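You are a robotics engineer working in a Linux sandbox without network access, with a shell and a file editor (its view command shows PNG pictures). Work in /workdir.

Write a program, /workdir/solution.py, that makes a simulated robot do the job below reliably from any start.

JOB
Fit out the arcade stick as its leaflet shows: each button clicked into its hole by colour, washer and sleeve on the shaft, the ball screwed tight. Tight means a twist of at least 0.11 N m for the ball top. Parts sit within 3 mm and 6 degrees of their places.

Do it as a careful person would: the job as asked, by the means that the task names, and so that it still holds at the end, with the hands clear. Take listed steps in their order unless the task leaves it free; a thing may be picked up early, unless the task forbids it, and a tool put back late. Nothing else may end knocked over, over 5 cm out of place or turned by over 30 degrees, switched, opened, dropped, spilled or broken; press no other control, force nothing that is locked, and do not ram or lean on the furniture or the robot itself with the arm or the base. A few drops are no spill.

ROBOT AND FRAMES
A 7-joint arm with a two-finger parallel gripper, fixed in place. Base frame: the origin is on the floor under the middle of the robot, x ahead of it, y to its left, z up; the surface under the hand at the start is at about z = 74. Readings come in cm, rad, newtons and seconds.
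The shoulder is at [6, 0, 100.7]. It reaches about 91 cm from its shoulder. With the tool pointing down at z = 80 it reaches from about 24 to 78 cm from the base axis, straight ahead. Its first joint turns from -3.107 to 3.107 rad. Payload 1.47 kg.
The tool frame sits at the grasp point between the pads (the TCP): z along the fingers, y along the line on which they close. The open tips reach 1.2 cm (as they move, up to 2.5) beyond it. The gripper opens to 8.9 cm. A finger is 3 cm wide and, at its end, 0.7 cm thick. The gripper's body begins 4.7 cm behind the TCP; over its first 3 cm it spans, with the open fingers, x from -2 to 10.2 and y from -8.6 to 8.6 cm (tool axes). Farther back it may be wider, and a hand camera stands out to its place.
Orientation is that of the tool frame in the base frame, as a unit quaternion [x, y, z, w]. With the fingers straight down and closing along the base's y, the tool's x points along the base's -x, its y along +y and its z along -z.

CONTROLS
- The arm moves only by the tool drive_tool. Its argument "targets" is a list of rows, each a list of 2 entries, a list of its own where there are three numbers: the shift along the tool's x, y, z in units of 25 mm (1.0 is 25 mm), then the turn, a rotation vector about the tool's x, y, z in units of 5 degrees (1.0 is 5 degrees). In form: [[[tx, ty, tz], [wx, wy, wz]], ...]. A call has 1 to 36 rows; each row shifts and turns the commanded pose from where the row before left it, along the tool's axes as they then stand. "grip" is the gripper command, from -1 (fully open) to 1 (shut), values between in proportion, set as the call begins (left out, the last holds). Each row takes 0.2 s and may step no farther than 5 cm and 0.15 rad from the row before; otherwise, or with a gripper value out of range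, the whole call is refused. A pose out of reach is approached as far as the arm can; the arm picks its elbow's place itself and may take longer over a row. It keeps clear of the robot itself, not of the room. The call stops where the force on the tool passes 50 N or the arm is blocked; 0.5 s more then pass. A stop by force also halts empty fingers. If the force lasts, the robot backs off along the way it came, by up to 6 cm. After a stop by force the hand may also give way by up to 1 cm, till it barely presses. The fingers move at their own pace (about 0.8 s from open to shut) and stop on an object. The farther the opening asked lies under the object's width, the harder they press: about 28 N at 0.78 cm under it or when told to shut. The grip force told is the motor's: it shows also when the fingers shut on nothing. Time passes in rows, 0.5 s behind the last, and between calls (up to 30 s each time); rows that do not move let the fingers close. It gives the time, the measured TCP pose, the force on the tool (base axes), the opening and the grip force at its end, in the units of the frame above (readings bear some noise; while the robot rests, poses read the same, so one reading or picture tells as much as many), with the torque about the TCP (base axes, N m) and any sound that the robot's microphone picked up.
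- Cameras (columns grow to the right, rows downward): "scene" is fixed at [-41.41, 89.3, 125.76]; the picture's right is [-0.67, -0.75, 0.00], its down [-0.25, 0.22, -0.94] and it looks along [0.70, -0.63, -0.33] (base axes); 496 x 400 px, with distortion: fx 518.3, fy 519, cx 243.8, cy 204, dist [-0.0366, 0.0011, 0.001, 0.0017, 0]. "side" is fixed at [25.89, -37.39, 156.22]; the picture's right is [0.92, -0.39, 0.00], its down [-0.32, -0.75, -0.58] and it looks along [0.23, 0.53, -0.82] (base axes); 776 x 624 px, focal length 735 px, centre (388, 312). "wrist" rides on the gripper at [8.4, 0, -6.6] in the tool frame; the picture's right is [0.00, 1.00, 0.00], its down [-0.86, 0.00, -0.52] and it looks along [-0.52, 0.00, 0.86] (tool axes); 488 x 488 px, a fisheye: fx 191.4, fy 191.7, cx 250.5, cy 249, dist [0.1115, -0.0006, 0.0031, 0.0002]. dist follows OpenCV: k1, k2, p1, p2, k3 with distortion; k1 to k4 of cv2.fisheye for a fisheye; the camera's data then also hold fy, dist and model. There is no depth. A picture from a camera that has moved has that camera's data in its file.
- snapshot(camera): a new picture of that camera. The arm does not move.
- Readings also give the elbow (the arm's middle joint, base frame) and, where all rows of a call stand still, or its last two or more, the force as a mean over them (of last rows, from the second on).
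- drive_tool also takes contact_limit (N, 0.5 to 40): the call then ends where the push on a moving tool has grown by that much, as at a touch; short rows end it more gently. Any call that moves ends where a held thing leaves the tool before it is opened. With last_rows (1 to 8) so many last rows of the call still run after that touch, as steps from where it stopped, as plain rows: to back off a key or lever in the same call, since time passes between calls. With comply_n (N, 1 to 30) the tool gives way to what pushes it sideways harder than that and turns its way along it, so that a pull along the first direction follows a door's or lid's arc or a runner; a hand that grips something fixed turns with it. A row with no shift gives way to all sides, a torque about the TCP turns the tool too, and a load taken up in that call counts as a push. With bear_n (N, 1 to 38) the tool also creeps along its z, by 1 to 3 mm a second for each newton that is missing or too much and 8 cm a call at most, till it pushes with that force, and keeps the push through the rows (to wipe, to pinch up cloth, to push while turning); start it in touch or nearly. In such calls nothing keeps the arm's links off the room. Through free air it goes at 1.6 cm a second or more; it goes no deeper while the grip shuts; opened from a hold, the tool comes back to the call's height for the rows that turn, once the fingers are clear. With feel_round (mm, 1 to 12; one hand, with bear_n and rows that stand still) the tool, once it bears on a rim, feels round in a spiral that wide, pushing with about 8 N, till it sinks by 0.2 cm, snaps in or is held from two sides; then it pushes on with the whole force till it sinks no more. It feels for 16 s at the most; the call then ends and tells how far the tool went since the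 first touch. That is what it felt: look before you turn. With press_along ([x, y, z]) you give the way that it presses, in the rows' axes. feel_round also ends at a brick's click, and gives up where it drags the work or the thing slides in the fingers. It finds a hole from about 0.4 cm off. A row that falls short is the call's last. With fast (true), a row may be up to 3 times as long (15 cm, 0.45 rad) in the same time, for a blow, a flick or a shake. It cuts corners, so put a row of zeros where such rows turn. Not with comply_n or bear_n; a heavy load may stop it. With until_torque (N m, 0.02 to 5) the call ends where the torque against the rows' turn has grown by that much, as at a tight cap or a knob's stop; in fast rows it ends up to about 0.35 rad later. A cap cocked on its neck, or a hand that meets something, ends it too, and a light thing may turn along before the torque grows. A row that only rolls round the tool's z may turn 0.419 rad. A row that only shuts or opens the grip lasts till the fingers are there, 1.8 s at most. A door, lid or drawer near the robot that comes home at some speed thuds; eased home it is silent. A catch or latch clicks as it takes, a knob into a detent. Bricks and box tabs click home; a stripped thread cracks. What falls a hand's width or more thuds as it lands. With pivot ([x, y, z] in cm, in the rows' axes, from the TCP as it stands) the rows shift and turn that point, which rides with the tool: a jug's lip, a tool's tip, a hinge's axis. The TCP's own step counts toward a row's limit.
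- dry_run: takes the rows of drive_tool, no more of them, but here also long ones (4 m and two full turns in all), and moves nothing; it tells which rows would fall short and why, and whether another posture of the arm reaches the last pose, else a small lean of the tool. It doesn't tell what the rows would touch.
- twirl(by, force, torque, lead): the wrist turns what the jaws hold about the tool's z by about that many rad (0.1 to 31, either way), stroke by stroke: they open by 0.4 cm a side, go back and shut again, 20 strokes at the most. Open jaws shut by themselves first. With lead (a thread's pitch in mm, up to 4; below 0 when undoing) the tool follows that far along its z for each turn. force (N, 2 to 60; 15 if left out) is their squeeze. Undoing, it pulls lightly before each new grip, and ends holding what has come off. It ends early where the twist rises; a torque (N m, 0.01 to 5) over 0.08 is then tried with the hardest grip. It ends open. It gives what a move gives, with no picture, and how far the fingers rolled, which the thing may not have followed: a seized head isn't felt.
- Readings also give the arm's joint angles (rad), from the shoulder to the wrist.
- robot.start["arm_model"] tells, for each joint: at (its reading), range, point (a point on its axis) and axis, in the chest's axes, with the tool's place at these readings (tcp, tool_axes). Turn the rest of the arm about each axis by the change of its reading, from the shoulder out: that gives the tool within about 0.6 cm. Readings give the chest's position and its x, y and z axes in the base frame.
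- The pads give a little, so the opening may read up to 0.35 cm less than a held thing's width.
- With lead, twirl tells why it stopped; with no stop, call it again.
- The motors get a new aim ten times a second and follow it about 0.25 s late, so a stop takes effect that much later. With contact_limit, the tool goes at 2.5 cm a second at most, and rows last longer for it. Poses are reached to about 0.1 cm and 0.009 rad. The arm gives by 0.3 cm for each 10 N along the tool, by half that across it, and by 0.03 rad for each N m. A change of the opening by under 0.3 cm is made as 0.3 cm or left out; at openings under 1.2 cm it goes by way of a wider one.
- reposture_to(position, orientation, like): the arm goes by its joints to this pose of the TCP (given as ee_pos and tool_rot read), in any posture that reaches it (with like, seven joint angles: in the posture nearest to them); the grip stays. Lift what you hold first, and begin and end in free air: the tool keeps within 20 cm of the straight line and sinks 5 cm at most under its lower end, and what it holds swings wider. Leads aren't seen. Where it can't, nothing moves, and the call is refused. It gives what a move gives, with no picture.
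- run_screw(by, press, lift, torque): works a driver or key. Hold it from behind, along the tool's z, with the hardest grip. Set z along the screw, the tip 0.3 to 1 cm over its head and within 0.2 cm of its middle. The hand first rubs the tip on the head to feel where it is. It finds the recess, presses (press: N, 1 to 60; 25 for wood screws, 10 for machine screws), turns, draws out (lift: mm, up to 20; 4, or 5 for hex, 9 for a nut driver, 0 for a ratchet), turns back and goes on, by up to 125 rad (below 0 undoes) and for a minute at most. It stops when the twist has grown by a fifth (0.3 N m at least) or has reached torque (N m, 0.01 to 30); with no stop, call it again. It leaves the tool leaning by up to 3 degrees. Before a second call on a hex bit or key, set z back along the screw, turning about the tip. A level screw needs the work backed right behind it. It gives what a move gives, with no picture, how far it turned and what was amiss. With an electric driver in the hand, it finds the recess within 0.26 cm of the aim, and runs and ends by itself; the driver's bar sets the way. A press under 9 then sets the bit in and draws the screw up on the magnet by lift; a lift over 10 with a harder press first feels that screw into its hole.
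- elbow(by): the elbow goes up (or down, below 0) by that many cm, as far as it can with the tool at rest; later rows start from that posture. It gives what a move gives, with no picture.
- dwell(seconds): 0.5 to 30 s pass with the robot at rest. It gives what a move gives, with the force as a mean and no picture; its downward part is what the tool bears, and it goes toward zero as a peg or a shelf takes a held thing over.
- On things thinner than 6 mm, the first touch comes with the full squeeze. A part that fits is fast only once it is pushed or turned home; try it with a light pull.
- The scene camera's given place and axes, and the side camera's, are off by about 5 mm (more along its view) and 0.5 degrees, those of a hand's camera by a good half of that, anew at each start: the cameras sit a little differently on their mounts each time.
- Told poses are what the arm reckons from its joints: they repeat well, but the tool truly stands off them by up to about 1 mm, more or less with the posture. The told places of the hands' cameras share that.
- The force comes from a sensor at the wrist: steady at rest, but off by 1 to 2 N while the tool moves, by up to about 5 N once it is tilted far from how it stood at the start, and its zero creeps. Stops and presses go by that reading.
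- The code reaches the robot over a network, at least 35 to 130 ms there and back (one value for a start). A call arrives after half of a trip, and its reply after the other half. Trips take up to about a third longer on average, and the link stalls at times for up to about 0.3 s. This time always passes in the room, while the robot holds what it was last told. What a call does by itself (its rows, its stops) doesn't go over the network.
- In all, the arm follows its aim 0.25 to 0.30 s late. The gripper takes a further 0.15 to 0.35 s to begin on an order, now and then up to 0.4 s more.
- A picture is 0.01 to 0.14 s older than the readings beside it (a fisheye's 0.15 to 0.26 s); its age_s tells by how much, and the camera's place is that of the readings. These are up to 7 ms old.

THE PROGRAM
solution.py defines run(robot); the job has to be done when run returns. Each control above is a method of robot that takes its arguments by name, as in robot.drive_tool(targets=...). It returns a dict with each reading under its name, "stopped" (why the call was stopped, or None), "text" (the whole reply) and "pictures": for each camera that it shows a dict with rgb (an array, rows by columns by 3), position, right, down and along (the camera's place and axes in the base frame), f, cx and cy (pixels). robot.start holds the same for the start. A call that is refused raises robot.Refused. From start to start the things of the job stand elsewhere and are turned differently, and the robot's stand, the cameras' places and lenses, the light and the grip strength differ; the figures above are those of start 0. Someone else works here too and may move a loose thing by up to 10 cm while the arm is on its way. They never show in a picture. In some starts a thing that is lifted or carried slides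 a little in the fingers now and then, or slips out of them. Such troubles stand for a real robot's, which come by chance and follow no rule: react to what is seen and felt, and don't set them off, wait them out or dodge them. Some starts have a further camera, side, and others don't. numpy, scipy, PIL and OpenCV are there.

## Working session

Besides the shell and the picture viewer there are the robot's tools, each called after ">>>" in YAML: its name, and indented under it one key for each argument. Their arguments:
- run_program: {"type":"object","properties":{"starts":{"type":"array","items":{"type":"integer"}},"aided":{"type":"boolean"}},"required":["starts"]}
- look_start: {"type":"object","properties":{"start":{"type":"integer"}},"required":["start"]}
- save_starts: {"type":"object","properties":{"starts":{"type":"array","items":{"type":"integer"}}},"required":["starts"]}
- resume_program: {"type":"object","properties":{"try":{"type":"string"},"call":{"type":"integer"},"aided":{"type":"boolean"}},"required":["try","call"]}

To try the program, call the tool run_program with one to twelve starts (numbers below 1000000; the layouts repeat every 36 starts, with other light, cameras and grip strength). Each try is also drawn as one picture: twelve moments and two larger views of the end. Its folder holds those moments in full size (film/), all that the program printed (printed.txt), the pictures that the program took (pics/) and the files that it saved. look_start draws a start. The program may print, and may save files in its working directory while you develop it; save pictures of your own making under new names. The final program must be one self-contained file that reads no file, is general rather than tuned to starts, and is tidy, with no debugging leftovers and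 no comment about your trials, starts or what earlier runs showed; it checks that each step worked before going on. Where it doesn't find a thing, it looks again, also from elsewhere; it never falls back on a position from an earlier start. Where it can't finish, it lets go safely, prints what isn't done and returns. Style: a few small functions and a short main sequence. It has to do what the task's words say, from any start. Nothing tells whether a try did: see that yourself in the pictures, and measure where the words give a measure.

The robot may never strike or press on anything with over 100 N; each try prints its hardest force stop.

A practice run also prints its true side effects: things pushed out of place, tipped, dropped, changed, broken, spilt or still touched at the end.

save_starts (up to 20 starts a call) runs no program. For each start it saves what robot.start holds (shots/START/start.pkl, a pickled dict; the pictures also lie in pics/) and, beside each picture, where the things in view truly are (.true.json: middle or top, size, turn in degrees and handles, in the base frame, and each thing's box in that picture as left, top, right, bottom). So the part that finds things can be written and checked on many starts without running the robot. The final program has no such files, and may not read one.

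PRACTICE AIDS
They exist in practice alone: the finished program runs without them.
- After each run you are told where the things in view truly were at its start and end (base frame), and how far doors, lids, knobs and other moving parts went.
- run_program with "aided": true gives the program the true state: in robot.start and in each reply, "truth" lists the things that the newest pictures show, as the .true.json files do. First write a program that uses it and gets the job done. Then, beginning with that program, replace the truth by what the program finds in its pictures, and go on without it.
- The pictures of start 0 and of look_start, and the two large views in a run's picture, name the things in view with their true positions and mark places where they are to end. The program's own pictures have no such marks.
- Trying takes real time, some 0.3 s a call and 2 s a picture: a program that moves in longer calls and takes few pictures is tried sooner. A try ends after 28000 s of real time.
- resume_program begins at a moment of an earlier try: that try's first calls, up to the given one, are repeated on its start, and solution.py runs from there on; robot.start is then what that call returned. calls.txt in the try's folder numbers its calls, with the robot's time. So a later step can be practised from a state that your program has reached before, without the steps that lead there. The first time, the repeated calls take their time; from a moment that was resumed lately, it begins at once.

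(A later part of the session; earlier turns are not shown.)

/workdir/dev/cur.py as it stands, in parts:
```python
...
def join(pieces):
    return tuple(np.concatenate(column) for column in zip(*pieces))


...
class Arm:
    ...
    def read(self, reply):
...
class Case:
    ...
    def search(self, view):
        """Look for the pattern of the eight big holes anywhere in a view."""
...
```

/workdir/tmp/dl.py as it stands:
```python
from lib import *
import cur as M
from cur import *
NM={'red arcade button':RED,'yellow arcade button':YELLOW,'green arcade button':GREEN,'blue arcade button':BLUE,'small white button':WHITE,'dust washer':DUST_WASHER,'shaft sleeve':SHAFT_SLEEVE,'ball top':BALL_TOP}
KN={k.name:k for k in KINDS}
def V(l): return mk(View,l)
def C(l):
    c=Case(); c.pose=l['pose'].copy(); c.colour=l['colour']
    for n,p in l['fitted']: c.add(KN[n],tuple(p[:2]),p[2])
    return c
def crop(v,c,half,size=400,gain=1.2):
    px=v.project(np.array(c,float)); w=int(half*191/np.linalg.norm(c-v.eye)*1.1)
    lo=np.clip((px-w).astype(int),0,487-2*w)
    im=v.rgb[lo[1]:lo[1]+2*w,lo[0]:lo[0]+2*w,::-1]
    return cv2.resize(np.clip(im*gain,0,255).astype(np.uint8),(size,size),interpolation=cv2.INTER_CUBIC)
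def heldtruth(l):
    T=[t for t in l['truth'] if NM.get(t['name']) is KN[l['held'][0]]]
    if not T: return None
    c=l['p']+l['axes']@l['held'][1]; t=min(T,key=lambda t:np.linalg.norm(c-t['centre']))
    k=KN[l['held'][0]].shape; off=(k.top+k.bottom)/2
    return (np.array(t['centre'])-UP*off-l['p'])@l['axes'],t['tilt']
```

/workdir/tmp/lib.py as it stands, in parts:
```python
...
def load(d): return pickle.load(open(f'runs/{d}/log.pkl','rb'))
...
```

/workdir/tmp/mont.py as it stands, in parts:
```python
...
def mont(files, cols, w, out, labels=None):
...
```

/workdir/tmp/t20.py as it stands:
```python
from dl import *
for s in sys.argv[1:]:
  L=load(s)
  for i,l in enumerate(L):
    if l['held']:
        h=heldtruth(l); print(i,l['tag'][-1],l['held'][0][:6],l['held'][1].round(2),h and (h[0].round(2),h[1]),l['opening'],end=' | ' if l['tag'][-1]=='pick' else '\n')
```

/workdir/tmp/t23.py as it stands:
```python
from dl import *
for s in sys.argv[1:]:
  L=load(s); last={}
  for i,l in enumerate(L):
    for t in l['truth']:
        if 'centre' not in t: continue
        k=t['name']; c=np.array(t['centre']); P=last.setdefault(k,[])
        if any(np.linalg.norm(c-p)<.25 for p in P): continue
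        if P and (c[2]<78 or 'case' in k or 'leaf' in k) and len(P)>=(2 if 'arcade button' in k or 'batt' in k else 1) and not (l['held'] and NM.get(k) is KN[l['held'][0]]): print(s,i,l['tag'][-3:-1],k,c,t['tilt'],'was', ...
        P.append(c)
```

>>> run_program:
  starts: [3,7,9,10,11,12,14,22]
  aided: true

```text
start 3: the program ran to its end; ended at 785 s after 465 calls; force stops 0; side effects: none; picture: runs/011_start3/film.png
truly, at the start (base frame, cm): arcade stick case middle [46.4, 23.7, 78.7], turned -91.0 degrees; dust washer middle [44.2, 47.0, 75.3], turned -90.0 degrees; shaft sleeve middle [50.2, 47.0, 75.6], turned -90.0 degrees; red arcade button middle [44.1, -8.1, 75.8], turned -93.0 degrees; yellow arcade button middle [31.7, -0.7, 75.8], turned -93.0 degrees; green arcade button middle [37.7, -7.8, 75.8], turned -93.0 degrees; blue arcade button middle [50.8, -1.6, 75.8], turned -93.0 degrees; blue arcade button middle [31.3, -7.5, 75.8], turned -93.0 degrees; green arcade button middle [44.4, -1.3, 75.8], turned -93.0 degrees; red arcade button middle [38.1, -1.0, 75.8], turned -93.0 degrees; yellow arcade button middle [50.5, -8.4, 75.8], turned -93.0 degrees; small white button middle [31.4, 47.0, 75.8], turned -90.0 degrees; ball top middle [37.6, 47.0, 76.0], turned -90.0 degrees; lever tray middle [41.0, 47.0, 74.6], turned -90.0 degrees
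truly, at the end (base frame, cm): arcade stick case middle [46.4, 23.7, 78.7], turned -91.0 degrees; dust washer middle [46.2, 32.9, 79.9], turned -102.0 degrees; shaft sleeve middle [46.2, 32.9, 81.2], turned -130.0 degrees; red arcade button middle [44.6, 16.9, 79.3], turned -56.0 degrees; yellow arcade button middle [48.7, 20.6, 79.3], turned -65.0 degrees; green arcade button middle [44.7, 20.7, 79.3], turned -44.0 degrees; blue arcade button middle [48.0, 13.1, 79.3], turned -77.0 degrees; blue arcade button middle [43.4, 24.6, 79.3], turned -46.0 degrees; green arcade button middle [48.6, 16.8, 79.3], turned -72.0 degrees; red arcade button middle [47.4, 24.5, 79.3], turned -64.0 degrees; yellow arcade button middle [44.0, 13.1, 79.3], turned -65.0 degrees; small white button middle [53.6, 25.3, 79.3], turned -125.0 degrees; ball top middle [46.2, 32.9, 84.1], turned 147.0 degrees; lever tray middle [41.0, 47.0, 74.6], turned -90.0 degrees; duster middle [65.5, 50.8, 76.1], its own corners [[62.3, 47.1, 74.1], [69.0, 41.8, 74.1], [60.4, 45.6, 74.1], [72.3, 54.4, 74.1]], 18% lying open; leaflet middle [73.7, 12.6, 87.3], turned -79.0 degrees
The arcade stick is fitted out.

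start 7: the program ran to its end; ended at 781 s after 441 calls; force stops 0; side effects: none; picture: runs/011_start7/film.png
truly, at the start (base frame, cm): arcade stick case middle [52.0, 24.5, 78.7], turned -92.0 degrees; dust washer middle [49.2, 47.0, 75.3], turned -90.0 degrees; shaft sleeve middle [56.4, 48.5, 75.6], turned -9.0 degrees; red arcade button middle [50.2, -8.5, 75.8], turned -89.0 degrees; yellow arcade button middle [37.3, -1.9, 75.8], turned -89.0 degrees; green arcade button middle [43.8, -8.6, 75.8], turned -89.0 degrees; blue arcade button middle [56.5, -1.6, 75.8], turned -89.0 degrees; blue arcade button middle [37.4, -8.7, 75.8], turned -89.0 degrees; green arcade button middle [50.1, -1.7, 75.8], turned -89.0 degrees; red arcade button middle [43.7, -1.8, 75.8], turned -89.0 degrees; yellow arcade button middle [56.6, -8.4, 75.8], turned -89.0 degrees; small white button middle [36.4, 47.0, 75.8], turned -90.0 degrees; ball top middle [42.6, 47.0, 76.0], turned -90.0 degrees; button tray middle [46.9, -5.2, 74.5], turned -89.0 degrees; battery cell middle [56.3, -24.4, 74.9], turned -90.0 degrees; battery cell middle [60.3, -24.4, 74.9], turned -90.0 degrees
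truly, at the end (base frame, cm): arcade stick case middle [52.0, 24.5, 78.7], turned -92.0 degrees; dust washer middle [51.8, 33.7, 79.9], turned -100.0 degrees; shaft sleeve middle [51.8, 33.7, 81.2], turned -10.0 degrees; red arcade button middle [53.0, 25.3, 79.3], turned -49.0 degrees; yellow arcade button middle [49.5, 14.0, 79.3], turned -66.0 degrees; green arcade button middle [50.3, 21.6, 79.3], turned -42.0 degrees; blue arcade button middle [53.5, 13.9, 79.3], turned -71.0 degrees; blue arcade button middle [49.0, 25.4, 79.3], turned -45.0 degrees; green arcade button middle [54.2, 17.7, 79.3], turned -67.0 degrees; red arcade button middle [50.2, 17.8, 79.3], turned -63.0 degrees; yellow arcade button middle [54.3, 21.5, 79.3], turned -53.0 degrees; small white button middle [59.2, 26.1, 79.3], turned -123.0 degrees; ball top middle [51.8, 33.7, 84.1], turned 142.0 degrees; lever tray middle [46.0, 47.0, 74.6], turned -90.0 degrees; duster middle [70.5, 50.8, 76.1], its own corners [[67.3, 47.1, 74.1], [74.0, 41.9, 74.1], [65.4, 45.6, 74.1], [77.3, 54.4, 74.1]], 18% lying open; leaflet middle [75.0, 12.7, 87.3], turned -93.0 degrees
The arcade stick is fitted out.

start 9: the program ran to its end; ended at 846 s after 506 calls; force stops 0; side effects: none; picture: runs/011_start9/film.png
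truly, at the start (base frame, cm): arcade stick case middle [43.8, 10.9, 78.7], turned -86.0 degrees; dust washer middle [44.2, 37.0, 75.3], turned -90.0 degrees; shaft sleeve middle [52.5, 36.8, 75.6], turned -111.0 degrees; red arcade button middle [43.9, -18.6, 75.8], turned -86.0 degrees; yellow arcade button middle [30.6, -12.7, 75.8], turned -86.0 degrees; green arcade button middle [37.5, -19.0, 75.8], turned -86.0 degrees; blue arcade button middle [49.8, -11.4, 75.8], turned -86.0 degrees; blue arcade button middle [31.1, -19.5, 75.8], turned -86.0 degrees; green arcade button middle [43.4, -11.8, 75.8], turned -86.0 degrees; red arcade button middle [37.0, -12.2, 75.8], turned -86.0 degrees; yellow arcade button middle [50.3, -18.1, 75.8], turned -86.0 degrees; small white button middle [31.4, 37.0, 75.8], turned -90.0 degrees; ball top middle [37.6, 37.0, 76.0], turned -90.0 degrees; button tray middle [40.4, -15.4, 74.5], turned -86.0 degrees; leaflet middle [69.4, -3.5, 87.3], turned -91.0 degrees
truly, at the end (base frame, cm): arcade stick case middle [43.4, 10.9, 78.7], turned -85.0 degrees; dust washer middle [42.1, 20.0, 79.9], turned -104.0 degrees; shaft sleeve middle [42.1, 20.0, 81.2], turned -48.0 degrees; red arcade button middle [44.3, 11.8, 79.3], turned -39.0 degrees; yellow arcade button middle [42.1, 0.1, 79.3], turned -55.0 degrees; green arcade button middle [42.0, 7.8, 79.3], turned -40.0 degrees; blue arcade button middle [46.1, 0.5, 79.3], turned -67.0 degrees; blue arcade button middle [40.3, 11.4, 79.3], turned -28.0 degrees; green arcade button middle [46.4, 4.3, 79.3], turned -56.0 degrees; red arcade button middle [42.4, 4.0, 79.3], turned -59.0 degrees; yellow arcade button middle [46.0, 8.1, 79.3], turned -55.0 degrees; small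 white button middle [50.4, 13.4, 79.3], turned -130.0 degrees; ball top middle [42.1, 20.0, 84.1], turned 123.0 degrees; button tray middle [40.4, -15.4, 74.5], turned -86.0 degrees; battery cell middle [51.3, -34.4, 74.9], turned -90.0 degrees; battery cell middle [55.3, -34.4, 74.9], turned -90.0 degrees
Trying again: the ball top is not on the shaft.
Stopped: no ball top was found. Not fitted: ball top.

start 10: the program ran to its end; ended at 808 s after 457 calls; force stops 0; side effects: none; picture: runs/011_start10/film.png
truly, at the start (base frame, cm): arcade stick case middle [36.3, 44.7, 78.7], turned -46.0 degrees; dust washer middle [15.7, 61.0, 75.3], turned -45.0 degrees; shaft sleeve middle [17.0, 65.6, 75.6], turned -38.0 degrees; red arcade button middle [56.5, 22.1, 75.8], turned -46.0 degrees; yellow arcade button middle [42.6, 18.1, 75.8], turned -46.0 degrees; green arcade button middle [51.9, 17.7, 75.8], turned -46.0 degrees; blue arcade button middle [56.4, 31.5, 75.8], turned -46.0 degrees; blue arcade button middle [47.3, 13.2, 75.8], turned -46.0 degrees; green arcade button middle [51.8, 27.0, 75.8], turned -46.0 degrees; red arcade button middle [47.2, 22.6, 75.8], turned -46.0 degrees; yellow arcade button middle [61.1, 26.6, 75.8], turned -46.0 degrees; small white button middle [6.6, 51.9, 75.8], turned -45.0 degrees; ball top middle [11.0, 56.3, 76.0], turned -45.0 degrees; button tray middle [51.9, 22.4, 74.5], turned -46.0 degrees; leaflet middle [62.5, 51.5, 87.3], turned -45.0 degrees; battery cell middle [71.2, 15.5, 74.9], turned -45.0 degrees
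truly, at the end (base frame, cm): arcade stick case middle [36.3, 44.7, 78.7], turned -46.0 degrees; dust washer middle [29.6, 51.1, 79.9], turned -64.0 degrees; shaft sleeve middle [29.6, 51.1, 81.2], turned -69.0 degrees; red arcade button middle [39.8, 38.7, 79.3], turned -26.0 degrees; yellow arcade button middle [40.1, 44.2, 79.3], turned -17.0 degrees; green arcade button middle [42.7, 41.4, 79.3], turned -19.0 degrees; blue arcade button middle [33.6, 43.2, 79.3], turned -28.0 degrees; blue arcade button middle [44.9, 38.3, 79.3], turned -21.0 degrees; green arcade button middle [37.2, 41.4, 79.3], turned -24.0 degrees; red arcade button middle [36.5, 46.0, 79.3], turned -19.0 degrees; yellow arcade button middle [42.0, 35.5, 79.3], turned -21.0 degrees; small white button middle [40.3, 51.0, 79.3], turned -75.0 degrees; ball top middle [29.7, 51.1, 84.1], turned 164.0 degrees; lever tray middle [13.4, 58.7, 74.6], turned -45.0 degrees; leaflet middle [62.5, 51.5, 87.3], turned -45.0 degrees; duster middle [28.1, 78.7, 76.1], its own corners [[28.5, 73.8, 74.1], [36.9, 74.8, 74.1], [28.2, 71.5, 74.1], [30.4, 86.0, 74.1]], 18% lying open
Trying again: the red button was missed.
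The arcade stick is fitted out.

start 11: the program ran to its end; ended at 701 s after 422 calls; force stops 0; side effects: none; picture: runs/011_start11/film.png
truly, at the start (base frame, cm): arcade stick case middle [51.3, 22.2, 78.7], turned -86.0 degrees; dust washer middle [49.2, 47.0, 75.3], turned -90.0 degrees; shaft sleeve middle [55.9, 42.6, 75.6], turned -80.0 degrees; red arcade button middle [49.2, -7.4, 75.8], turned -90.0 degrees; yellow arcade button middle [36.4, -0.6, 75.8], turned -90.0 degrees; green arcade button middle [42.8, -7.4, 75.8], turned -90.0 degrees; blue arcade button middle [55.6, -0.6, 75.8], turned -90.0 degrees; blue arcade button middle [36.4, -7.4, 75.8], turned -90.0 degrees; green arcade button middle [49.2, -0.6, 75.8], turned -90.0 degrees; red arcade button middle [42.8, -0.6, 75.8], turned -90.0 degrees; yellow arcade button middle [55.6, -7.4, 75.8], turned -90.0 degrees; small white button middle [36.4, 47.0, 75.8], turned -90.0 degrees; ball top middle [42.6, 47.0, 76.0], turned -90.0 degrees
truly, at the end (base frame, cm): arcade stick case middle [51.3, 22.2, 78.7], turned -86.0 degrees; dust washer middle [50.2, 31.4, 79.9], turned -103.0 degrees; shaft sleeve middle [50.2, 31.4, 81.2], turned -106.0 degrees; red arcade button middle [52.3, 23.1, 79.3], turned -52.0 degrees; yellow arcade button middle [50.0, 11.5, 79.3], turned -77.0 degrees; green arcade button middle [50.0, 19.1, 79.3], turned -54.0 degrees; blue arcade button middle [54.0, 11.8, 79.3], turned -78.0 degrees; blue arcade button middle [48.3, 22.8, 79.3], turned -48.0 degrees; green arcade button middle [54.3, 15.6, 79.3], turned -76.0 degrees; red arcade button middle [50.3, 15.3, 79.3], turned -68.0 degrees; yellow arcade button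 middle [54.0, 19.4, 79.3], turned -56.0 degrees; small white button middle [58.4, 24.6, 79.3], turned -125.0 degrees; ball top middle [50.2, 31.4, 84.1], turned -82.0 degrees; lever tray middle [46.0, 47.0, 74.6], turned -90.0 degrees; duster middle [70.5, 50.8, 76.1], its own corners [[67.3, 47.1, 74.1], [74.0, 41.9, 74.1], [65.4, 45.6, 74.1], [77.3, 54.4, 74.1]], 18% lying open; leaflet middle [77.4, 16.5, 87.3], turned -98.0 degrees
The arcade stick is fitted out.

start 12: the program ran to its end; ended at 847 s after 493 calls; force stops 0; side effects: none; picture: runs/011_start12/film.png
truly, at the start (base frame, cm): arcade stick case middle [24.9, 51.1, 78.7], turned -43.0 degrees; dust washer middle [8.6, 68.0, 75.3], turned -45.0 degrees; shaft sleeve middle [11.0, 72.0, 75.6], turned -134.0 degrees; red arcade button middle [48.7, 30.6, 75.8], turned -44.0 degrees; yellow arcade button middle [34.9, 26.1, 75.8], turned -44.0 degrees; green arcade button middle [44.3, 26.0, 75.8], turned -44.0 degrees; blue arcade button middle [48.3, 39.9, 75.8], turned -44.0 degrees; blue arcade button middle [39.8, 21.4, 75.8], turned -44.0 degrees; green arcade button middle [43.8, 35.3, 75.8], turned -44.0 degrees; red arcade button middle [39.4, 30.7, 75.8], turned -44.0 degrees; yellow arcade button middle [53.2, 35.1, 75.8], turned -44.0 degrees; small white button middle [-0.4, 59.0, 75.8], turned -45.0 degrees; ball top middle [4.0, 63.4, 76.0], turned -45.0 degrees; lever tray middle [6.4, 65.8, 74.6], turned -45.0 degrees
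truly, at the end (base frame, cm): arcade stick case middle [24.9, 51.1, 78.7], turned -42.0 degrees; dust washer middle [17.8, 57.0, 79.9], turned -54.0 degrees; shaft sleeve middle [17.8, 57.0, 81.2], turned -10.0 degrees; red arcade button middle [24.9, 52.4, 79.3], turned -13.0 degrees; yellow arcade button middle [31.2, 42.3, 79.3], turned -27.0 degrees; green arcade button middle [31.5, 48.3, 79.3], turned -14.0 degrees; blue arcade button middle [22.2, 49.4, 79.3], turned -21.0 degrees; blue arcade button middle [33.9, 45.2, 79.3], turned -17.0 degrees; green arcade button middle [26.0, 47.9, 79.3], turned -45.0 degrees; red arcade button middle [28.8, 45.3, 79.3], turned -25.0 degrees; yellow arcade button middle [28.7, 50.8, 79.3], turned -12.0 degrees; small white button middle [28.4, 57.6, 79.3], turned -69.0 degrees; ball top middle [17.8, 57.0, 84.1], turned -63.0 degrees; lever tray middle [6.4, 65.8, 74.6], turned -45.0 degrees; duster middle [21.1, 85.7, 76.1], its own corners [[21.4, 80.9, 74.1], [29.8, 81.9, 74.1], [21.1, 78.5, 74.1], [23.3, 93.1, 74.1]], 18% lying open; leaflet middle [52.8, 68.6, 87.3], turned -66.0 degrees
Trying again: the green button is not there at a closer look.
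Trying again: the move was stopped (stopped in row 3: the held thing left the tool; the commanded pose is now the measured one).
The arcade stick is fitted out.

start 14: the program ran to its end; ended at 747 s after 423 calls; force stops 0; side effects: none; picture: runs/011_start14/film.png
truly, at the start (base frame, cm): arcade stick case middle [48.5, 22.9, 78.7], turned -87.0 degrees; dust washer middle [49.2, 47.0, 75.3], turned -90.0 degrees; shaft sleeve middle [53.3, 44.1, 75.6], turned 171.0 degrees; red arcade button middle [50.4, -7.5, 75.8], turned -91.0 degrees; yellow arcade button middle [37.7, -0.6, 75.8], turned -91.0 degrees; green arcade button middle [44.0, -7.5, 75.8], turned -91.0 degrees; blue arcade button middle [56.9, -0.8, 75.8], turned -91.0 degrees; blue arcade button middle [37.6, -7.4, 75.8], turned -91.0 degrees; green arcade button middle [50.5, -0.7, 75.8], turned -91.0 degrees; red arcade button middle [44.1, -0.7, 75.8], turned -91.0 degrees; yellow arcade button middle [56.8, -7.6, 75.8], turned -91.0 degrees; small white button middle [36.4, 47.0, 75.8], turned -90.0 degrees; ball top middle [42.6, 47.0, 76.0], turned -90.0 degrees; button tray middle [47.3, -4.1, 74.5], turned -91.0 degrees; leaflet middle [78.5, 18.5, 87.3], turned -78.0 degrees; battery cell middle [56.3, -24.4, 74.9], turned -90.0 degrees
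truly, at the end (base frame, cm): arcade stick case middle [48.5, 22.9, 78.7], turned -87.0 degrees; dust washer middle [47.7, 32.1, 79.9], turned -107.0 degrees; shaft sleeve middle [47.7, 32.1, 81.2], turned -110.0 degrees; red arcade button middle [49.4, 23.8, 79.3], turned -55.0 degrees; yellow arcade button middle [46.8, 12.3, 79.3], turned -70.0 degrees; green arcade button middle [47.0, 19.9, 79.3], turned -55.0 degrees; blue arcade button middle [50.7, 12.4, 79.3], turned -75.0 degrees; blue arcade button middle [45.4, 23.6, 79.3], turned -46.0 degrees; green arcade button middle [51.2, 16.3, 79.3], turned -67.0 degrees; red arcade button middle [47.2, 16.1, 79.3], turned -65.0 degrees; yellow arcade button middle [51.0, 20.1, 79.3], turned -62.0 degrees; small white button middle [55.6, 25.1, 79.3], turned -119.0 degrees; ball top middle [47.7, 32.1, 84.1], turned 136.0 degrees; lever tray middle [46.0, 47.0, 74.6], turned -90.0 degrees; leaflet middle [78.5, 18.5, 87.3], turned -78.0 degrees; duster middle [70.5, 50.8, 76.1], its own corners [[67.3, 47.1, 74.1], [74.0, 41.9, 74.1], [65.4, 45.6, 74.1], [77.3, 54.4, 74.1]], 18% lying open
The arcade stick is fitted out.

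start 22: the program ran to its end; ended at 11 s after 10 calls; force stops 0; side effects: none; picture: runs/011_start22/film.png
truly, at the start (base frame, cm): arcade stick case middle [49.4, 28.4, 78.7], turned 97.0 degrees; dust washer middle [49.2, 52.0, 75.3], turned -90.0 degrees; shaft sleeve middle [56.1, 56.2, 75.6], turned 82.0 degrees; red arcade button middle [50.1, -3.2, 75.8], turned -87.0 degrees; yellow arcade button middle [36.9, 2.9, 75.8], turned -87.0 degrees; green arcade button middle [43.7, -3.5, 75.8], turned -87.0 degrees; blue arcade button middle [56.1, 3.9, 75.8], turned -87.0 degrees; blue arcade button middle [37.3, -3.9, 75.8], turned -87.0 degrees; green arcade button middle [49.7, 3.6, 75.8], turned -87.0 degrees; red arcade button middle [43.3, 3.2, 75.8], turned -87.0 degrees; yellow arcade button middle [56.5, -2.9, 75.8], turned -87.0 degrees; small white button middle [36.4, 52.0, 75.8], turned -90.0 degrees; ball top middle [42.6, 52.0, 76.0], turned -90.0 degrees; lever tray middle [46.0, 52.0, 74.6], turned -90.0 degrees
truly, at the end (base frame, cm): arcade stick case middle [49.4, 28.4, 78.7], turned 97.0 degrees; dust washer middle [49.2, 52.0, 75.3], turned -90.0 degrees; shaft sleeve middle [56.1, 56.2, 75.6], turned 82.0 degrees; red arcade button middle [50.1, -3.2, 75.8], turned -87.0 degrees; yellow arcade button middle [36.9, 2.9, 75.8], turned -87.0 degrees; green arcade button middle [43.7, -3.5, 75.8], turned -87.0 degrees; blue arcade button middle [56.1, 3.9, 75.8], turned -87.0 degrees; blue arcade button middle [37.3, -3.9, 75.8], turned -87.0 degrees; green arcade button middle [49.7, 3.6, 75.8], turned -87.0 degrees; red arcade button middle [43.3, 3.2, 75.8], turned -87.0 degrees; yellow arcade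 button middle [56.5, -2.9, 75.8], turned -87.0 degrees; small white button middle [36.4, 52.0, 75.8], turned -90.0 degrees; ball top middle [42.6, 52.0, 76.0], turned -90.0 degrees; leaflet middle [76.0, 15.9, 87.3], turned -83.0 degrees; button tray middle [46.7, 0.0, 74.5], turned -87.0 degrees; lever tray middle [46.0, 52.0, 74.6], turned -90.0 degrees
Stopped: the case is out of sight. Not fitted: red button, yellow button, green button, blue button, blue button, green button, red button, yellow button, white button, dust washer, shaft sleeve, ball top.
```

```bash
cd /workdir; cat runs/011_start22/notes.txt | cut -c1-200; echo; tail -12 runs/011_start9/notes.txt | cut -c1-220; echo; grep -n "RAISED" -B6 -A1 runs/011_start10/notes.txt | cut -c1-200; echo;  grep -n "RAISED" -B3 -A1 runs/011_start12/notes.txt | cut -c1-200; python3 - <<'E'
import sys; sys.path[:0]=['tmp']
from dl import *
L=load('011_start22'); ims=[l['pic']['rgb'][...,::-1].copy() for l in L]
L=load('011_start9'); ims+=[l['pic']['rgb'][...,::-1].copy() for l in L if 'confirm' in l['tag']][-3:]
mont(ims,3,488,'tmp/o.png')
E
```

```text
    9.1 #9 calibrate RAISED the case is out of sight open 8.88 [50.53, 19.52, 88.88]

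  753.9 #438     run/run/install/fit_ball [42.0, 19.96, 85.48] open 5.05 F [-1.1, 0.0, -0.5] None the twist at the wrist rose to the torque asked for 0.7
  767.5 #448 confirm RAISED the ball top is not on the shaft open 5.05 [40.71, 18.76, 86.83]
  776.7 #458   case v73 [-0.534  0.14   0.     0.026] [0.88]
  779.4 #461   case v74 [0.033 0.083 0.    0.005] [0.94]
  784.0 #467 survey v76  3
  801.8 #477   case v79 [ 0.025 -0.034  0.001  0.   ] [0.92]
  804.7 #480   case v80 [ 0.014 -0.075  0.    -0.003] [0.79]
  809.5 #486 survey v82  11
  827.3 #496   case v85 [ 0.044 -0.023  0.     0.001] [0.87]
  829.9 #499   case v86 [-0.042  0.054  0.     0.002] [0.84]
  834.5 #505 survey v88  5
  834.5 #505 fetch RAISED no ball top was found open 8.88 [34.46, -20.06, 90.88]

7-   75.2 #51 settled v13 red button[56.56, 22.15, 76.46][-0.0, 0.0, 1.0]s0.63
8-   75.2 #51 settled v13 red button[56.65, 22.08, 75.18][0.14, 0.02, -0.99]s0.68
9-   75.2 #51 settled v13 red button[56.35, 22.74, 76.04][-0.33, 0.94, 0.1]s0.49
10-   75.2 #51 settled v13 red button[56.55, 21.36, 76.04][-0.25, -0.96, 0.1]s0.45
11-   75.2 #51 settled v13 ball top[56.52, 22.15, 75.83][0.0, -0.0, 1.0]s0.62
12-   75.2 #51 inspect v13 red button[56.56, 22.15, 76.46][-0.0, 0.0, 1.0]s0.63 grasp rel-1.65 t0
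13:   82.6 #56 pick RAISED the red button was missed open 4.22 [56.58, 22.12, 78.47]
14:   82.6 #56 fetch RAISED the red button was missed open 4.22 [56.58, 22.12, 78.47]
15-   94.8 #67   case v16 [-0.005  0.004 -0.    -0.   ] [1.0]

35-  165.5 #115 settled v21 green button[43.99, 35.23, 75.16][0.01, -0.13, -0.99]s0.18
36-  165.5 #115 settled v21 green button[43.99, 34.6, 76.02][-0.16, -0.98, 0.1]s0.13
37-  165.5 #115 settled v21 green button[43.59, 36.05, 76.02][-0.6, 0.79, 0.1]s0.22
38:  165.5 #115 inspect RAISED the green button is not there at a closer look open 4.24 [43.86, 35.31, 82.04]
39:  165.5 #115 fetch RAISED the green button is not there at a closer look open 4.24 [43.86, 35.31, 82.04]
40-  177.7 #126   case v24 [-0.012 -0.002  0.    -0.   ] [0.96]
--
161-  579.2 #411 seen_in_hand v64 shaft sleeve[-0.27, -0.03, 2.78][0.23, -0.0, -0.97]s0.67
162-  579.2 #411   case v64 [-0.024 -0.043  0.001  0.   ] [0.86]
163-  580.7 #412     insert/travel/move/drive [17.86, 56.95, 88.83] open 0.4 F [0.2, 0.8, -0.3] None stopped in row 3: the held thing left the tool; the commanded pose is now the measured one 
164:  580.7 #412 insert RAISED the move was stopped (stopped in row 3: the held thing left the tool; the commanded pose is now the measured one) open 0.4 [17.86, 56.95, 88.83]
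165-  590.9 #422   case v67 [-0.051 -0.004  0.    -0.004] [0.88]
```

View /workdir/tmp/o.png

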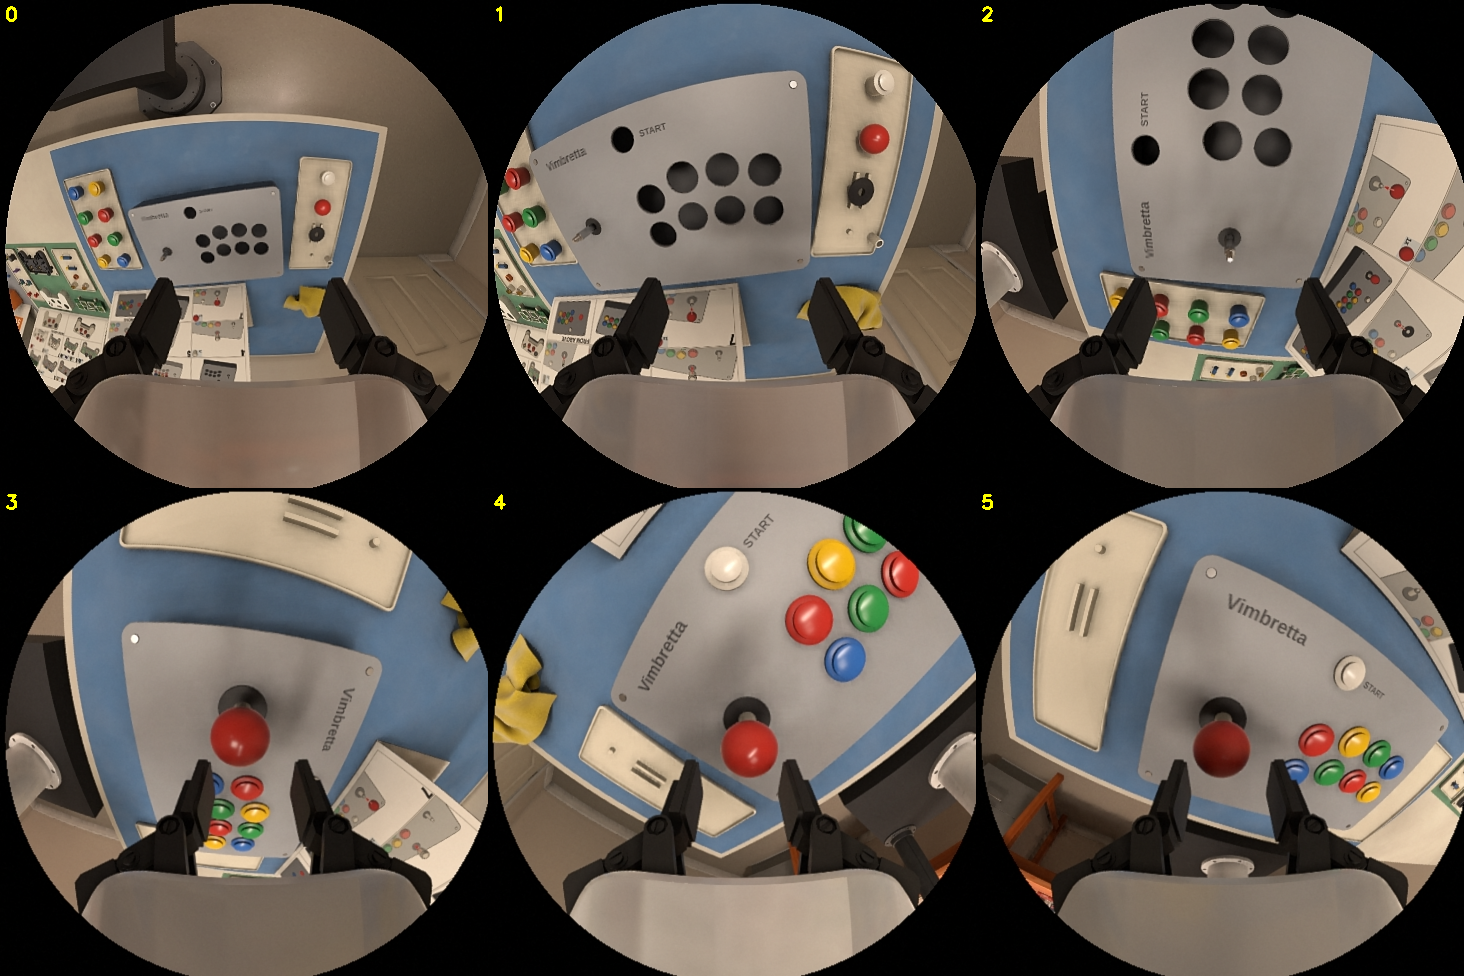

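```bash
cd /workdir && cat > tmp/st.py <<'E'
import sys,re,glob
for d in sorted(glob.glob(f'runs/{sys.argv[1]}*')):
    try: N=open(d+'/notes.txt').read().splitlines()
    except: continue
    ins=[re.search(r's(-?\d\.\d\d) grasp',l) for l in N if ' inspect v' in l]
    blocked=[l for l in N if 'insert/move/drive' in l and 'fit_ball' not in l]
    feel=[l for l in N if 'insert/rest' in l]
    conf=[re.search(r's(\d\.\d\d)$',l).group(1) for l in N if ' confirm v' in l]
    sh=[float(x) for l in N if '  case v' in l for x in re.findall(r'\[([\d\., ]+)\]$',l)[0].split(',')]
    print(d[5:],'insp',' '.join(m.group(1)[2:] for m in ins),'| blk',len(blocked),'feel',len(feel),'conf',conf,'minshare',min(sh,default=0),'raised',sum('RAISED' in l and 'fetch' not in l for l in N))
E
python3 tmp/st.py 011; cd /workdir; python3 tmp/t23.py 011_start10 011_start12 011_start9| cut -c1-170; tail -24 runs/011_start9/notes.txt | head -13| cut -c1-200
```

```text
011_start10 insp 63 86 70 83 86 82 83 85 74 76 81 76 94 | blk 0 feel 1 conf ['0.98', '0.84', '0.97'] minshare 0.71 raised 1
011_start11 insp 86 72 84 87 86 83 89 80 83 90 69 87 | blk 0 feel 0 conf ['0.98', '0.85', '0.97'] minshare 0.78 raised 0
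011_start12 insp 89 79 84 87 83 75 85 85 83 87 83 86 85 | blk 2 feel 2 conf ['0.96', '0.88', '0.95'] minshare 0.82 raised 2
011_start14 insp 88 86 84 84 84 82 87 85 80 90 72 95 | blk 0 feel 1 conf ['0.96', '0.92', '0.93'] minshare 0.77 raised 0
011_start22 insp  | blk 0 feel 0 conf [] minshare 0 raised 1
011_start3 insp 85 89 84 86 88 86 79 89 69 79 91 93 | blk 3 feel 2 conf ['0.96', '0.91', '0.93'] minshare 0.64 raised 0
011_start7 insp 83 68 81 83 87 84 85 66 85 86 73 94 | blk 0 feel 0 conf ['0.94', '0.85', '0.95'] minshare 0.73 raised 0
011_start9 insp 85 69 83 87 86 83 88 69 83 86 88 93 | blk 1 feel 1 conf ['0.96', '0.93'] minshare 0.79 raised 1
011_start10 13 ['fetch', 'inspect'] red arcade button [56.  25.9 75.8] 0 was [[56.5, 22.1, 75.8], [47.2, 22.6, 75.8]]
011_start12 21 ['fetch', 'inspect'] green arcade button [51.2 31.9 75.8] 0 was [[44.3, 26.0, 75.8], [43.8, 35.3, 75.8]]
011_start9 68 ['confirm', 'look_down'] arcade stick case [43.3 10.9 78.7] 0 was [[43.8, 10.9, 78.7]]
  570.5 #419 settled v65 red button[36.94, 37.46, 75.97][-0.56, 0.82, 0.1]s0.43
  570.5 #419 settled v65 red button[37.11, 36.21, 75.97][-0.3, -0.95, 0.1]s0.49
  570.5 #419 settled v65 ball top[37.52, 36.95, 75.76][-0.0, 0.0, 1.0]s0.93
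  570.5 #419 inspect v65 ball top[37.52, 36.95, 75.76][-0.0, 0.0, 1.0]s0.93 grasp rel-1.65 t0
  577.7 #425 seen_in_hand v66 ball top[-0.0, -0.03, 1.51][0.0, 0.0, -1.0]s0.96
  580.0 #427 pick v66  ball top[-0.01, -0.03, 1.58][0.0, 0.0, -1.0]s0.93 3.37
  580.0 #427 fetch v66 
  580.0 #427 placing_pose v66 grasp rel2.40 t0.0010814555385584292
  588.6 #431 seen_in_hand v67 ball top[-0.01, 0.07, 1.53][0.0, 0.0, -1.0]s0.96
  588.6 #431   case v67 [0.055 0.003 0.001 0.002] [0.8]
  595.4 #435     fit_ball/insert/move/drive [42.82, 19.98, 85.79] open 3.37 F [0.8, 0.8, -1.3] None stopped in row 7: the force on the tool changed by as much as was asked; the commanded pose now lies
  595.4 #435 insert v67  [-0.04, -0.02, -0.55] F [0.8, 0.8, -1.3]
  753.9 #438     run/run/install/fit_ball [42.0, 19.96, 85.48] open 5.05 F [-1.1, 0.0, -0.5] None the twist at the wrist rose to the torque asked for 0.7
```

```bash
cd /workdir && cat > tmp/mg.py <<'E'
import sys,re,glob,collections,json
for d in sorted(glob.glob(f'runs/{sys.argv[1]}*')):
    G=collections.defaultdict(list)
    for l in open(d+'/notes.txt'):
        m=re.search(r'settled v(\d+) ([a-z ]+)(\[.*?\])(\[.*?\])s(-?[\d.]+)',l)
        if m:
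            az=json.loads(m.group(4))[2]; G[m.group(1)].append((float(m.group(5)),m.group(2).split()[0][:2]+('U' if az>.9 else 'I' if az<-.9 else 'L')))
    print(d[5:],' '.join((lambda s:f'{s[0][1]}{int(s[0][0]*100)}'+(f'/{s[1][1]}{int(s[1][0]*100)}' if len(s)>1 and s[0][0]-s[1][0]<.13 else ''))(sorted(v,reverse=True)) for v in G.values()))
E
python3 tmp/mg.py 011; grep -h "insert/\(move\|rest\)\| insert v" runs/011_start3/notes.txt runs/011_start12/notes.txt | cut -c1-110 | grep -A3 "move/drive" | head -50; python3 tmp/t20.py 011_start3 011_start12 | cut -c1-230
```

```text
011_start10 reI68/reU63 reU86/reI77 yeU70 grU83/grI77 blU86/blI83 blU82/blI73 grU83/grI72 reU85/reI79 yeU74/yeI66 whU76/whI69 duU81 shU76 baU94
011_start11 reU86/reI76 yeU72/yeI62 grU84 blU87 blU86/blI78 grU83 reU89 yeU80/yeI71 whU83/whI71 duU90/duU78 shU69 baU87
011_start12 reU89/reI78 yeU79 grL22/grI18 grU84 blU87 blU83 grU75/grI74 reU85/reI76 yeU85/yeI73 whU83 duU87 shU83 shU86 baU85
011_start14 reU88 yeU86 grU84/grI80 blU84 blU84 grU82/grI70 reU87/reI75 yeU85/yeI76 whU80 duU90 shU72 baU95
011_start22 
011_start3 reU85 yeU89 grU84 blU86 blU88 grU86 reU79 yeU89 whU69/whI60 duU79/duU67 shU91 baU93
011_start7 reU83 yeU68/yeI60 grU81/grI72 blU83/blI79 blU87 grU84 reU85 yeU66/yeI60 whU85 duU86 shU73 baU94
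011_start9 reU85 yeU69/yeI56 grU83 blU87/blI81 blU86 grU83/grI72 reU88/reI79 yeU69/yeI60 whU83/whI75 duU86/duU74 shU88 baU93
  267.1 #199     fit_button/insert/move/drive [43.76, 24.27, 83.58] open 3.24 F [1.4, -1.5, 0.0] None stopped 
  272.6 #200     fit_button/insert/rest/drive [43.88, 24.15, 83.03] open 3.24 F [1.2, 0.1, 0.3] None stopped i
  272.6 #200 insert v32  [0.15, 0.22, -0.91] F [1.2, 0.1, 0.3]
  315.8 #232     fit_button/insert/move/drive [44.88, 20.49, 83.45] open 3.29 F [0.5, -0.3, 0.0] None stopped 
  315.8 #232 insert v36  [0.08, 0.04, -0.59] F [0.5, -0.3, 0.0]
  358.7 #264     fit_button/insert/move/drive [44.81, 16.7, 83.69] open 3.29 F [-0.3, -0.1, 0.1] None stopped 
  363.7 #265     fit_button/insert/rest/drive [44.84, 16.56, 83.0] open 3.29 F [0.7, -0.1, 0.5] None stopped i
  363.7 #265 insert v40  [0.22, 0.12, -1.04] F [0.7, -0.1, 0.5]
  462.1 #335 insert v56  [0.0, 0.06, -0.81] F [-0.5, -0.3, -0.4]
--
  627.7 #457     fit_ball/insert/move/drive [46.3, 32.88, 86.27] open 3.47 F [0.0, 0.2, 0.3] None stopped in r
  627.7 #457 insert v74  [0.02, 0.07, -0.31] F [0.0, 0.2, 0.3]
   98.5 #68 insert v15  [-0.08, -0.01, -0.71] F [-0.3, 0.1, -0.3]
  144.5 #100 insert v19  [0.03, 0.02, -0.82] F [-1.3, 0.3, -0.3]
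--
  540.8 #384     fit_washer/insert/move/drive [17.94, 57.06, 84.52] open 3.8 F [0.0, 0.6, 0.4] None stopped in
  545.8 #385     fit_washer/insert/rest/drive [17.93, 57.02, 82.24] open 3.8 F [-0.2, 0.7, 0.5] None stopped i
  545.8 #385 insert v59  [-0.01, -0.0, -3.29] F [-0.2, 0.7, 0.5]
  639.5 #454     fit_sleeve/insert/move/drive [17.58, 57.38, 86.52] open 1.4 F [-0.3, 0.7, 0.5] None stopped i
  645.1 #455     fit_sleeve/insert/rest/drive [17.38, 57.34, 85.35] open 1.36 F [0.6, 1.2, 0.6] None stopped i
  645.1 #455 insert v74  [-0.06, -0.04, -2.19] F [0.6, 1.2, 0.6]
  684.1 #485     fit_ball/insert/move/drive [17.92, 57.08, 86.27] open 3.36 F [-0.8, 1.2, -0.2] None stopped i
  684.1 #485 insert v79  [-0.07, -0.07, -0.27] F [-0.8, 1.2, -0.2]
15 look red bu [-0.01  0.    1.95] (array([-0.1 , -0.06,  1.97]), 0) 3.29
16 look red bu [-0.01  0.01  1.95] (array([-0.11,  0.03,  1.95]), 0) 3.29
19 look yellow [-0.    0.    2.05] (array([-0.13, -0.03,  1.97]), 0) 3.29
20 look yellow [-0.    0.01  2.05] (array([-0.14,  0.  ,  2.01]), 0) 3.29
23 look green  [-0.01  0.    1.93] (array([-0.08, -0.04,  1.85]), 0) 3.29
24 look green  [-0.01  0.05  1.93] (array([-0.1 , -0.06,  1.91]), 0) 3.29
27 look blue b [-0.07  0.    2.01] (array([-0.12,  0.04,  2.03]), 0) 3.29
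28 look blue b [-0.07  0.03  2.01] (array([-0.16, -0.05,  1.98]), 0) 3.29
31 look blue b [0.08 0.   2.01] (array([-0.03,  0.03,  1.93]), 1) 3.31
32 look blue b [0.08 0.   2.01] (array([ 0.01, -0.05,  2.01]), 0) 3.31
35 look green  [0.02 0.   2.02] (array([-0.08,  0.01,  1.94]), 0) 3.29
36 look green  [ 0.02 -0.    2.02] (array([-0.08, -0.  ,  1.97]), 0) 3.29
39 look red bu [0.08 0.   2.04] (array([-0.01, -0.01,  1.96]), 0) 3.29
40 look red bu [ 0.08 -0.04  2.04] (array([-0.05, -0.03,  2.  ]), 0) 3.29
55 look yellow [-0.02  0.    2.  ] (array([ 0.02, -0.01,  1.92]), 0) 3.29
56 look yellow [-0.02  0.04  2.  ] (array([0.06, 0.01, 1.97]), 0) 3.29
59 look white  [0. 0. 2.] (array([0.08, 0.02, 1.92]), 0) 2.69
60 look white  [ 0.   -0.06  2.  ] (array([0.04, 0.03, 1.98]), 0) 2.69
63 look dust w [-0.02  0.    2.12] (array([0.01, 0.04, 2.08]), 0) 3.8
64 look dust w [-0.02 -0.05  2.12] (array([0.01, 0.  , 2.03]), 1) 3.8
68 look shaft  [-0.05  0.    2.8 ] (array([-0.05, -0.01,  2.78]), 1) 1.4
69 look shaft  [-0.05  0.02  2.8 ] (array([ 0.05, -0.03,  2.72]), 1) 1.4
73 look ball t [0.01 0.   1.75] (array([0.06, 0.02, 1.73]), 1) 3.47
74 look ball t [0.01 0.   1.75] (array([ 0.1 , -0.05,  1.69]), 0) 3.47
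14 look red bu [-0.04  0.    2.08] (array([ 0.01, -0.03,  1.98]), 1) 3.28
15 look red bu [-0.04 -0.04  2.08] (array([0.  , 0.03, 2.05]), 1) 3.28
18 look yellow [0.08 0.   2.  ] (array([ 0.14, -0.02,  2.  ]), 0) 3.28
19 look yellow [ 0.08 -0.04  2.  ] (array([ 0.1 , -0.02,  1.97]), 0) 3.28
30 look green  [0.02 0.   2.09] (array([0.01, 0.05, 1.99]), 0) 3.28
31 look green  [0.02 0.05 2.09] (array([-0.04,  0.06,  2.01]), 1) 3.28
34 look blue b [0.02 0.   1.99] (array([-0.01,  0.05,  1.89]), 0) 3.28
35 look blue b [0.02 0.07 1.99] (array([-0.04, -0.01,  1.89]), 0) 3.28
38 look blue b [0.07 0.   1.95] (array([ 0.  , -0.01,  1.85]), 1) 3.28
39 look blue b [0.07 0.05 1.95] (array([ 0.09, -0.02,  1.88]), 1) 3.28
42 look green  [-0.    0.    1.95] (array([-0.03,  0.05,  1.85]), 0) 3.28
43 look green  [-0.    0.06  1.95] (array([-0.03,  0.05,  1.84]), 0) 3.28
46 look red bu [-0.02  0.    2.  ] (array([-0.01, -0.02,  1.9 ]), 1) 3.32
47 look red bu [-0.02  0.05  2.  ] (array([-0.05,  0.02,  1.93]), 0) 3.32
50 look yellow [0.03 0.   1.99] (array([0.  , 0.06, 1.89]), 0) 3.32
51 look yellow [0.03 0.06 1.99] (array([-0.05,  0.01,  2.01]), 1) 3.32
54 look white  [0.05 0.   2.11] (array([ 0.1 , -0.  ,  2.01]), 1) 2.68
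55 look white  [0.05 0.07 2.11] (array([0.12, 0.01, 2.04]), 1) 2.68
58 look dust w [-0.02  0.    2.09] (array([0.02, 0.04, 2.03]), 0) 3.8
59 look dust w [-0.02  0.04  2.09] (array([ 0.1 , -0.  ,  2.04]), 0) 3.8
63 look shaft  [-0.27  0.    2.81] (array([-0.33,  0.04,  2.76]), 1) 1.4
64 look shaft  [-0.27  0.    2.81] (array([-0.33, -0.05,  2.72]), 1) 1.4
73 look shaft  [-0.04  0.    2.86] (array([-0.04, -0.  ,  2.82]), 0) 1.4
74 look shaft  [-0.04  0.02  2.86] (array([-0.02,  0.  ,  2.81]), 0) 1.4
78 look ball t [0.09 0.   1.73] (array([0.18, 0.01, 1.69]), 0) 3.36
79 look ball t [0.09 0.01 1.73] (array([0.1 , 0.03, 1.65]), 1) 3.36
```

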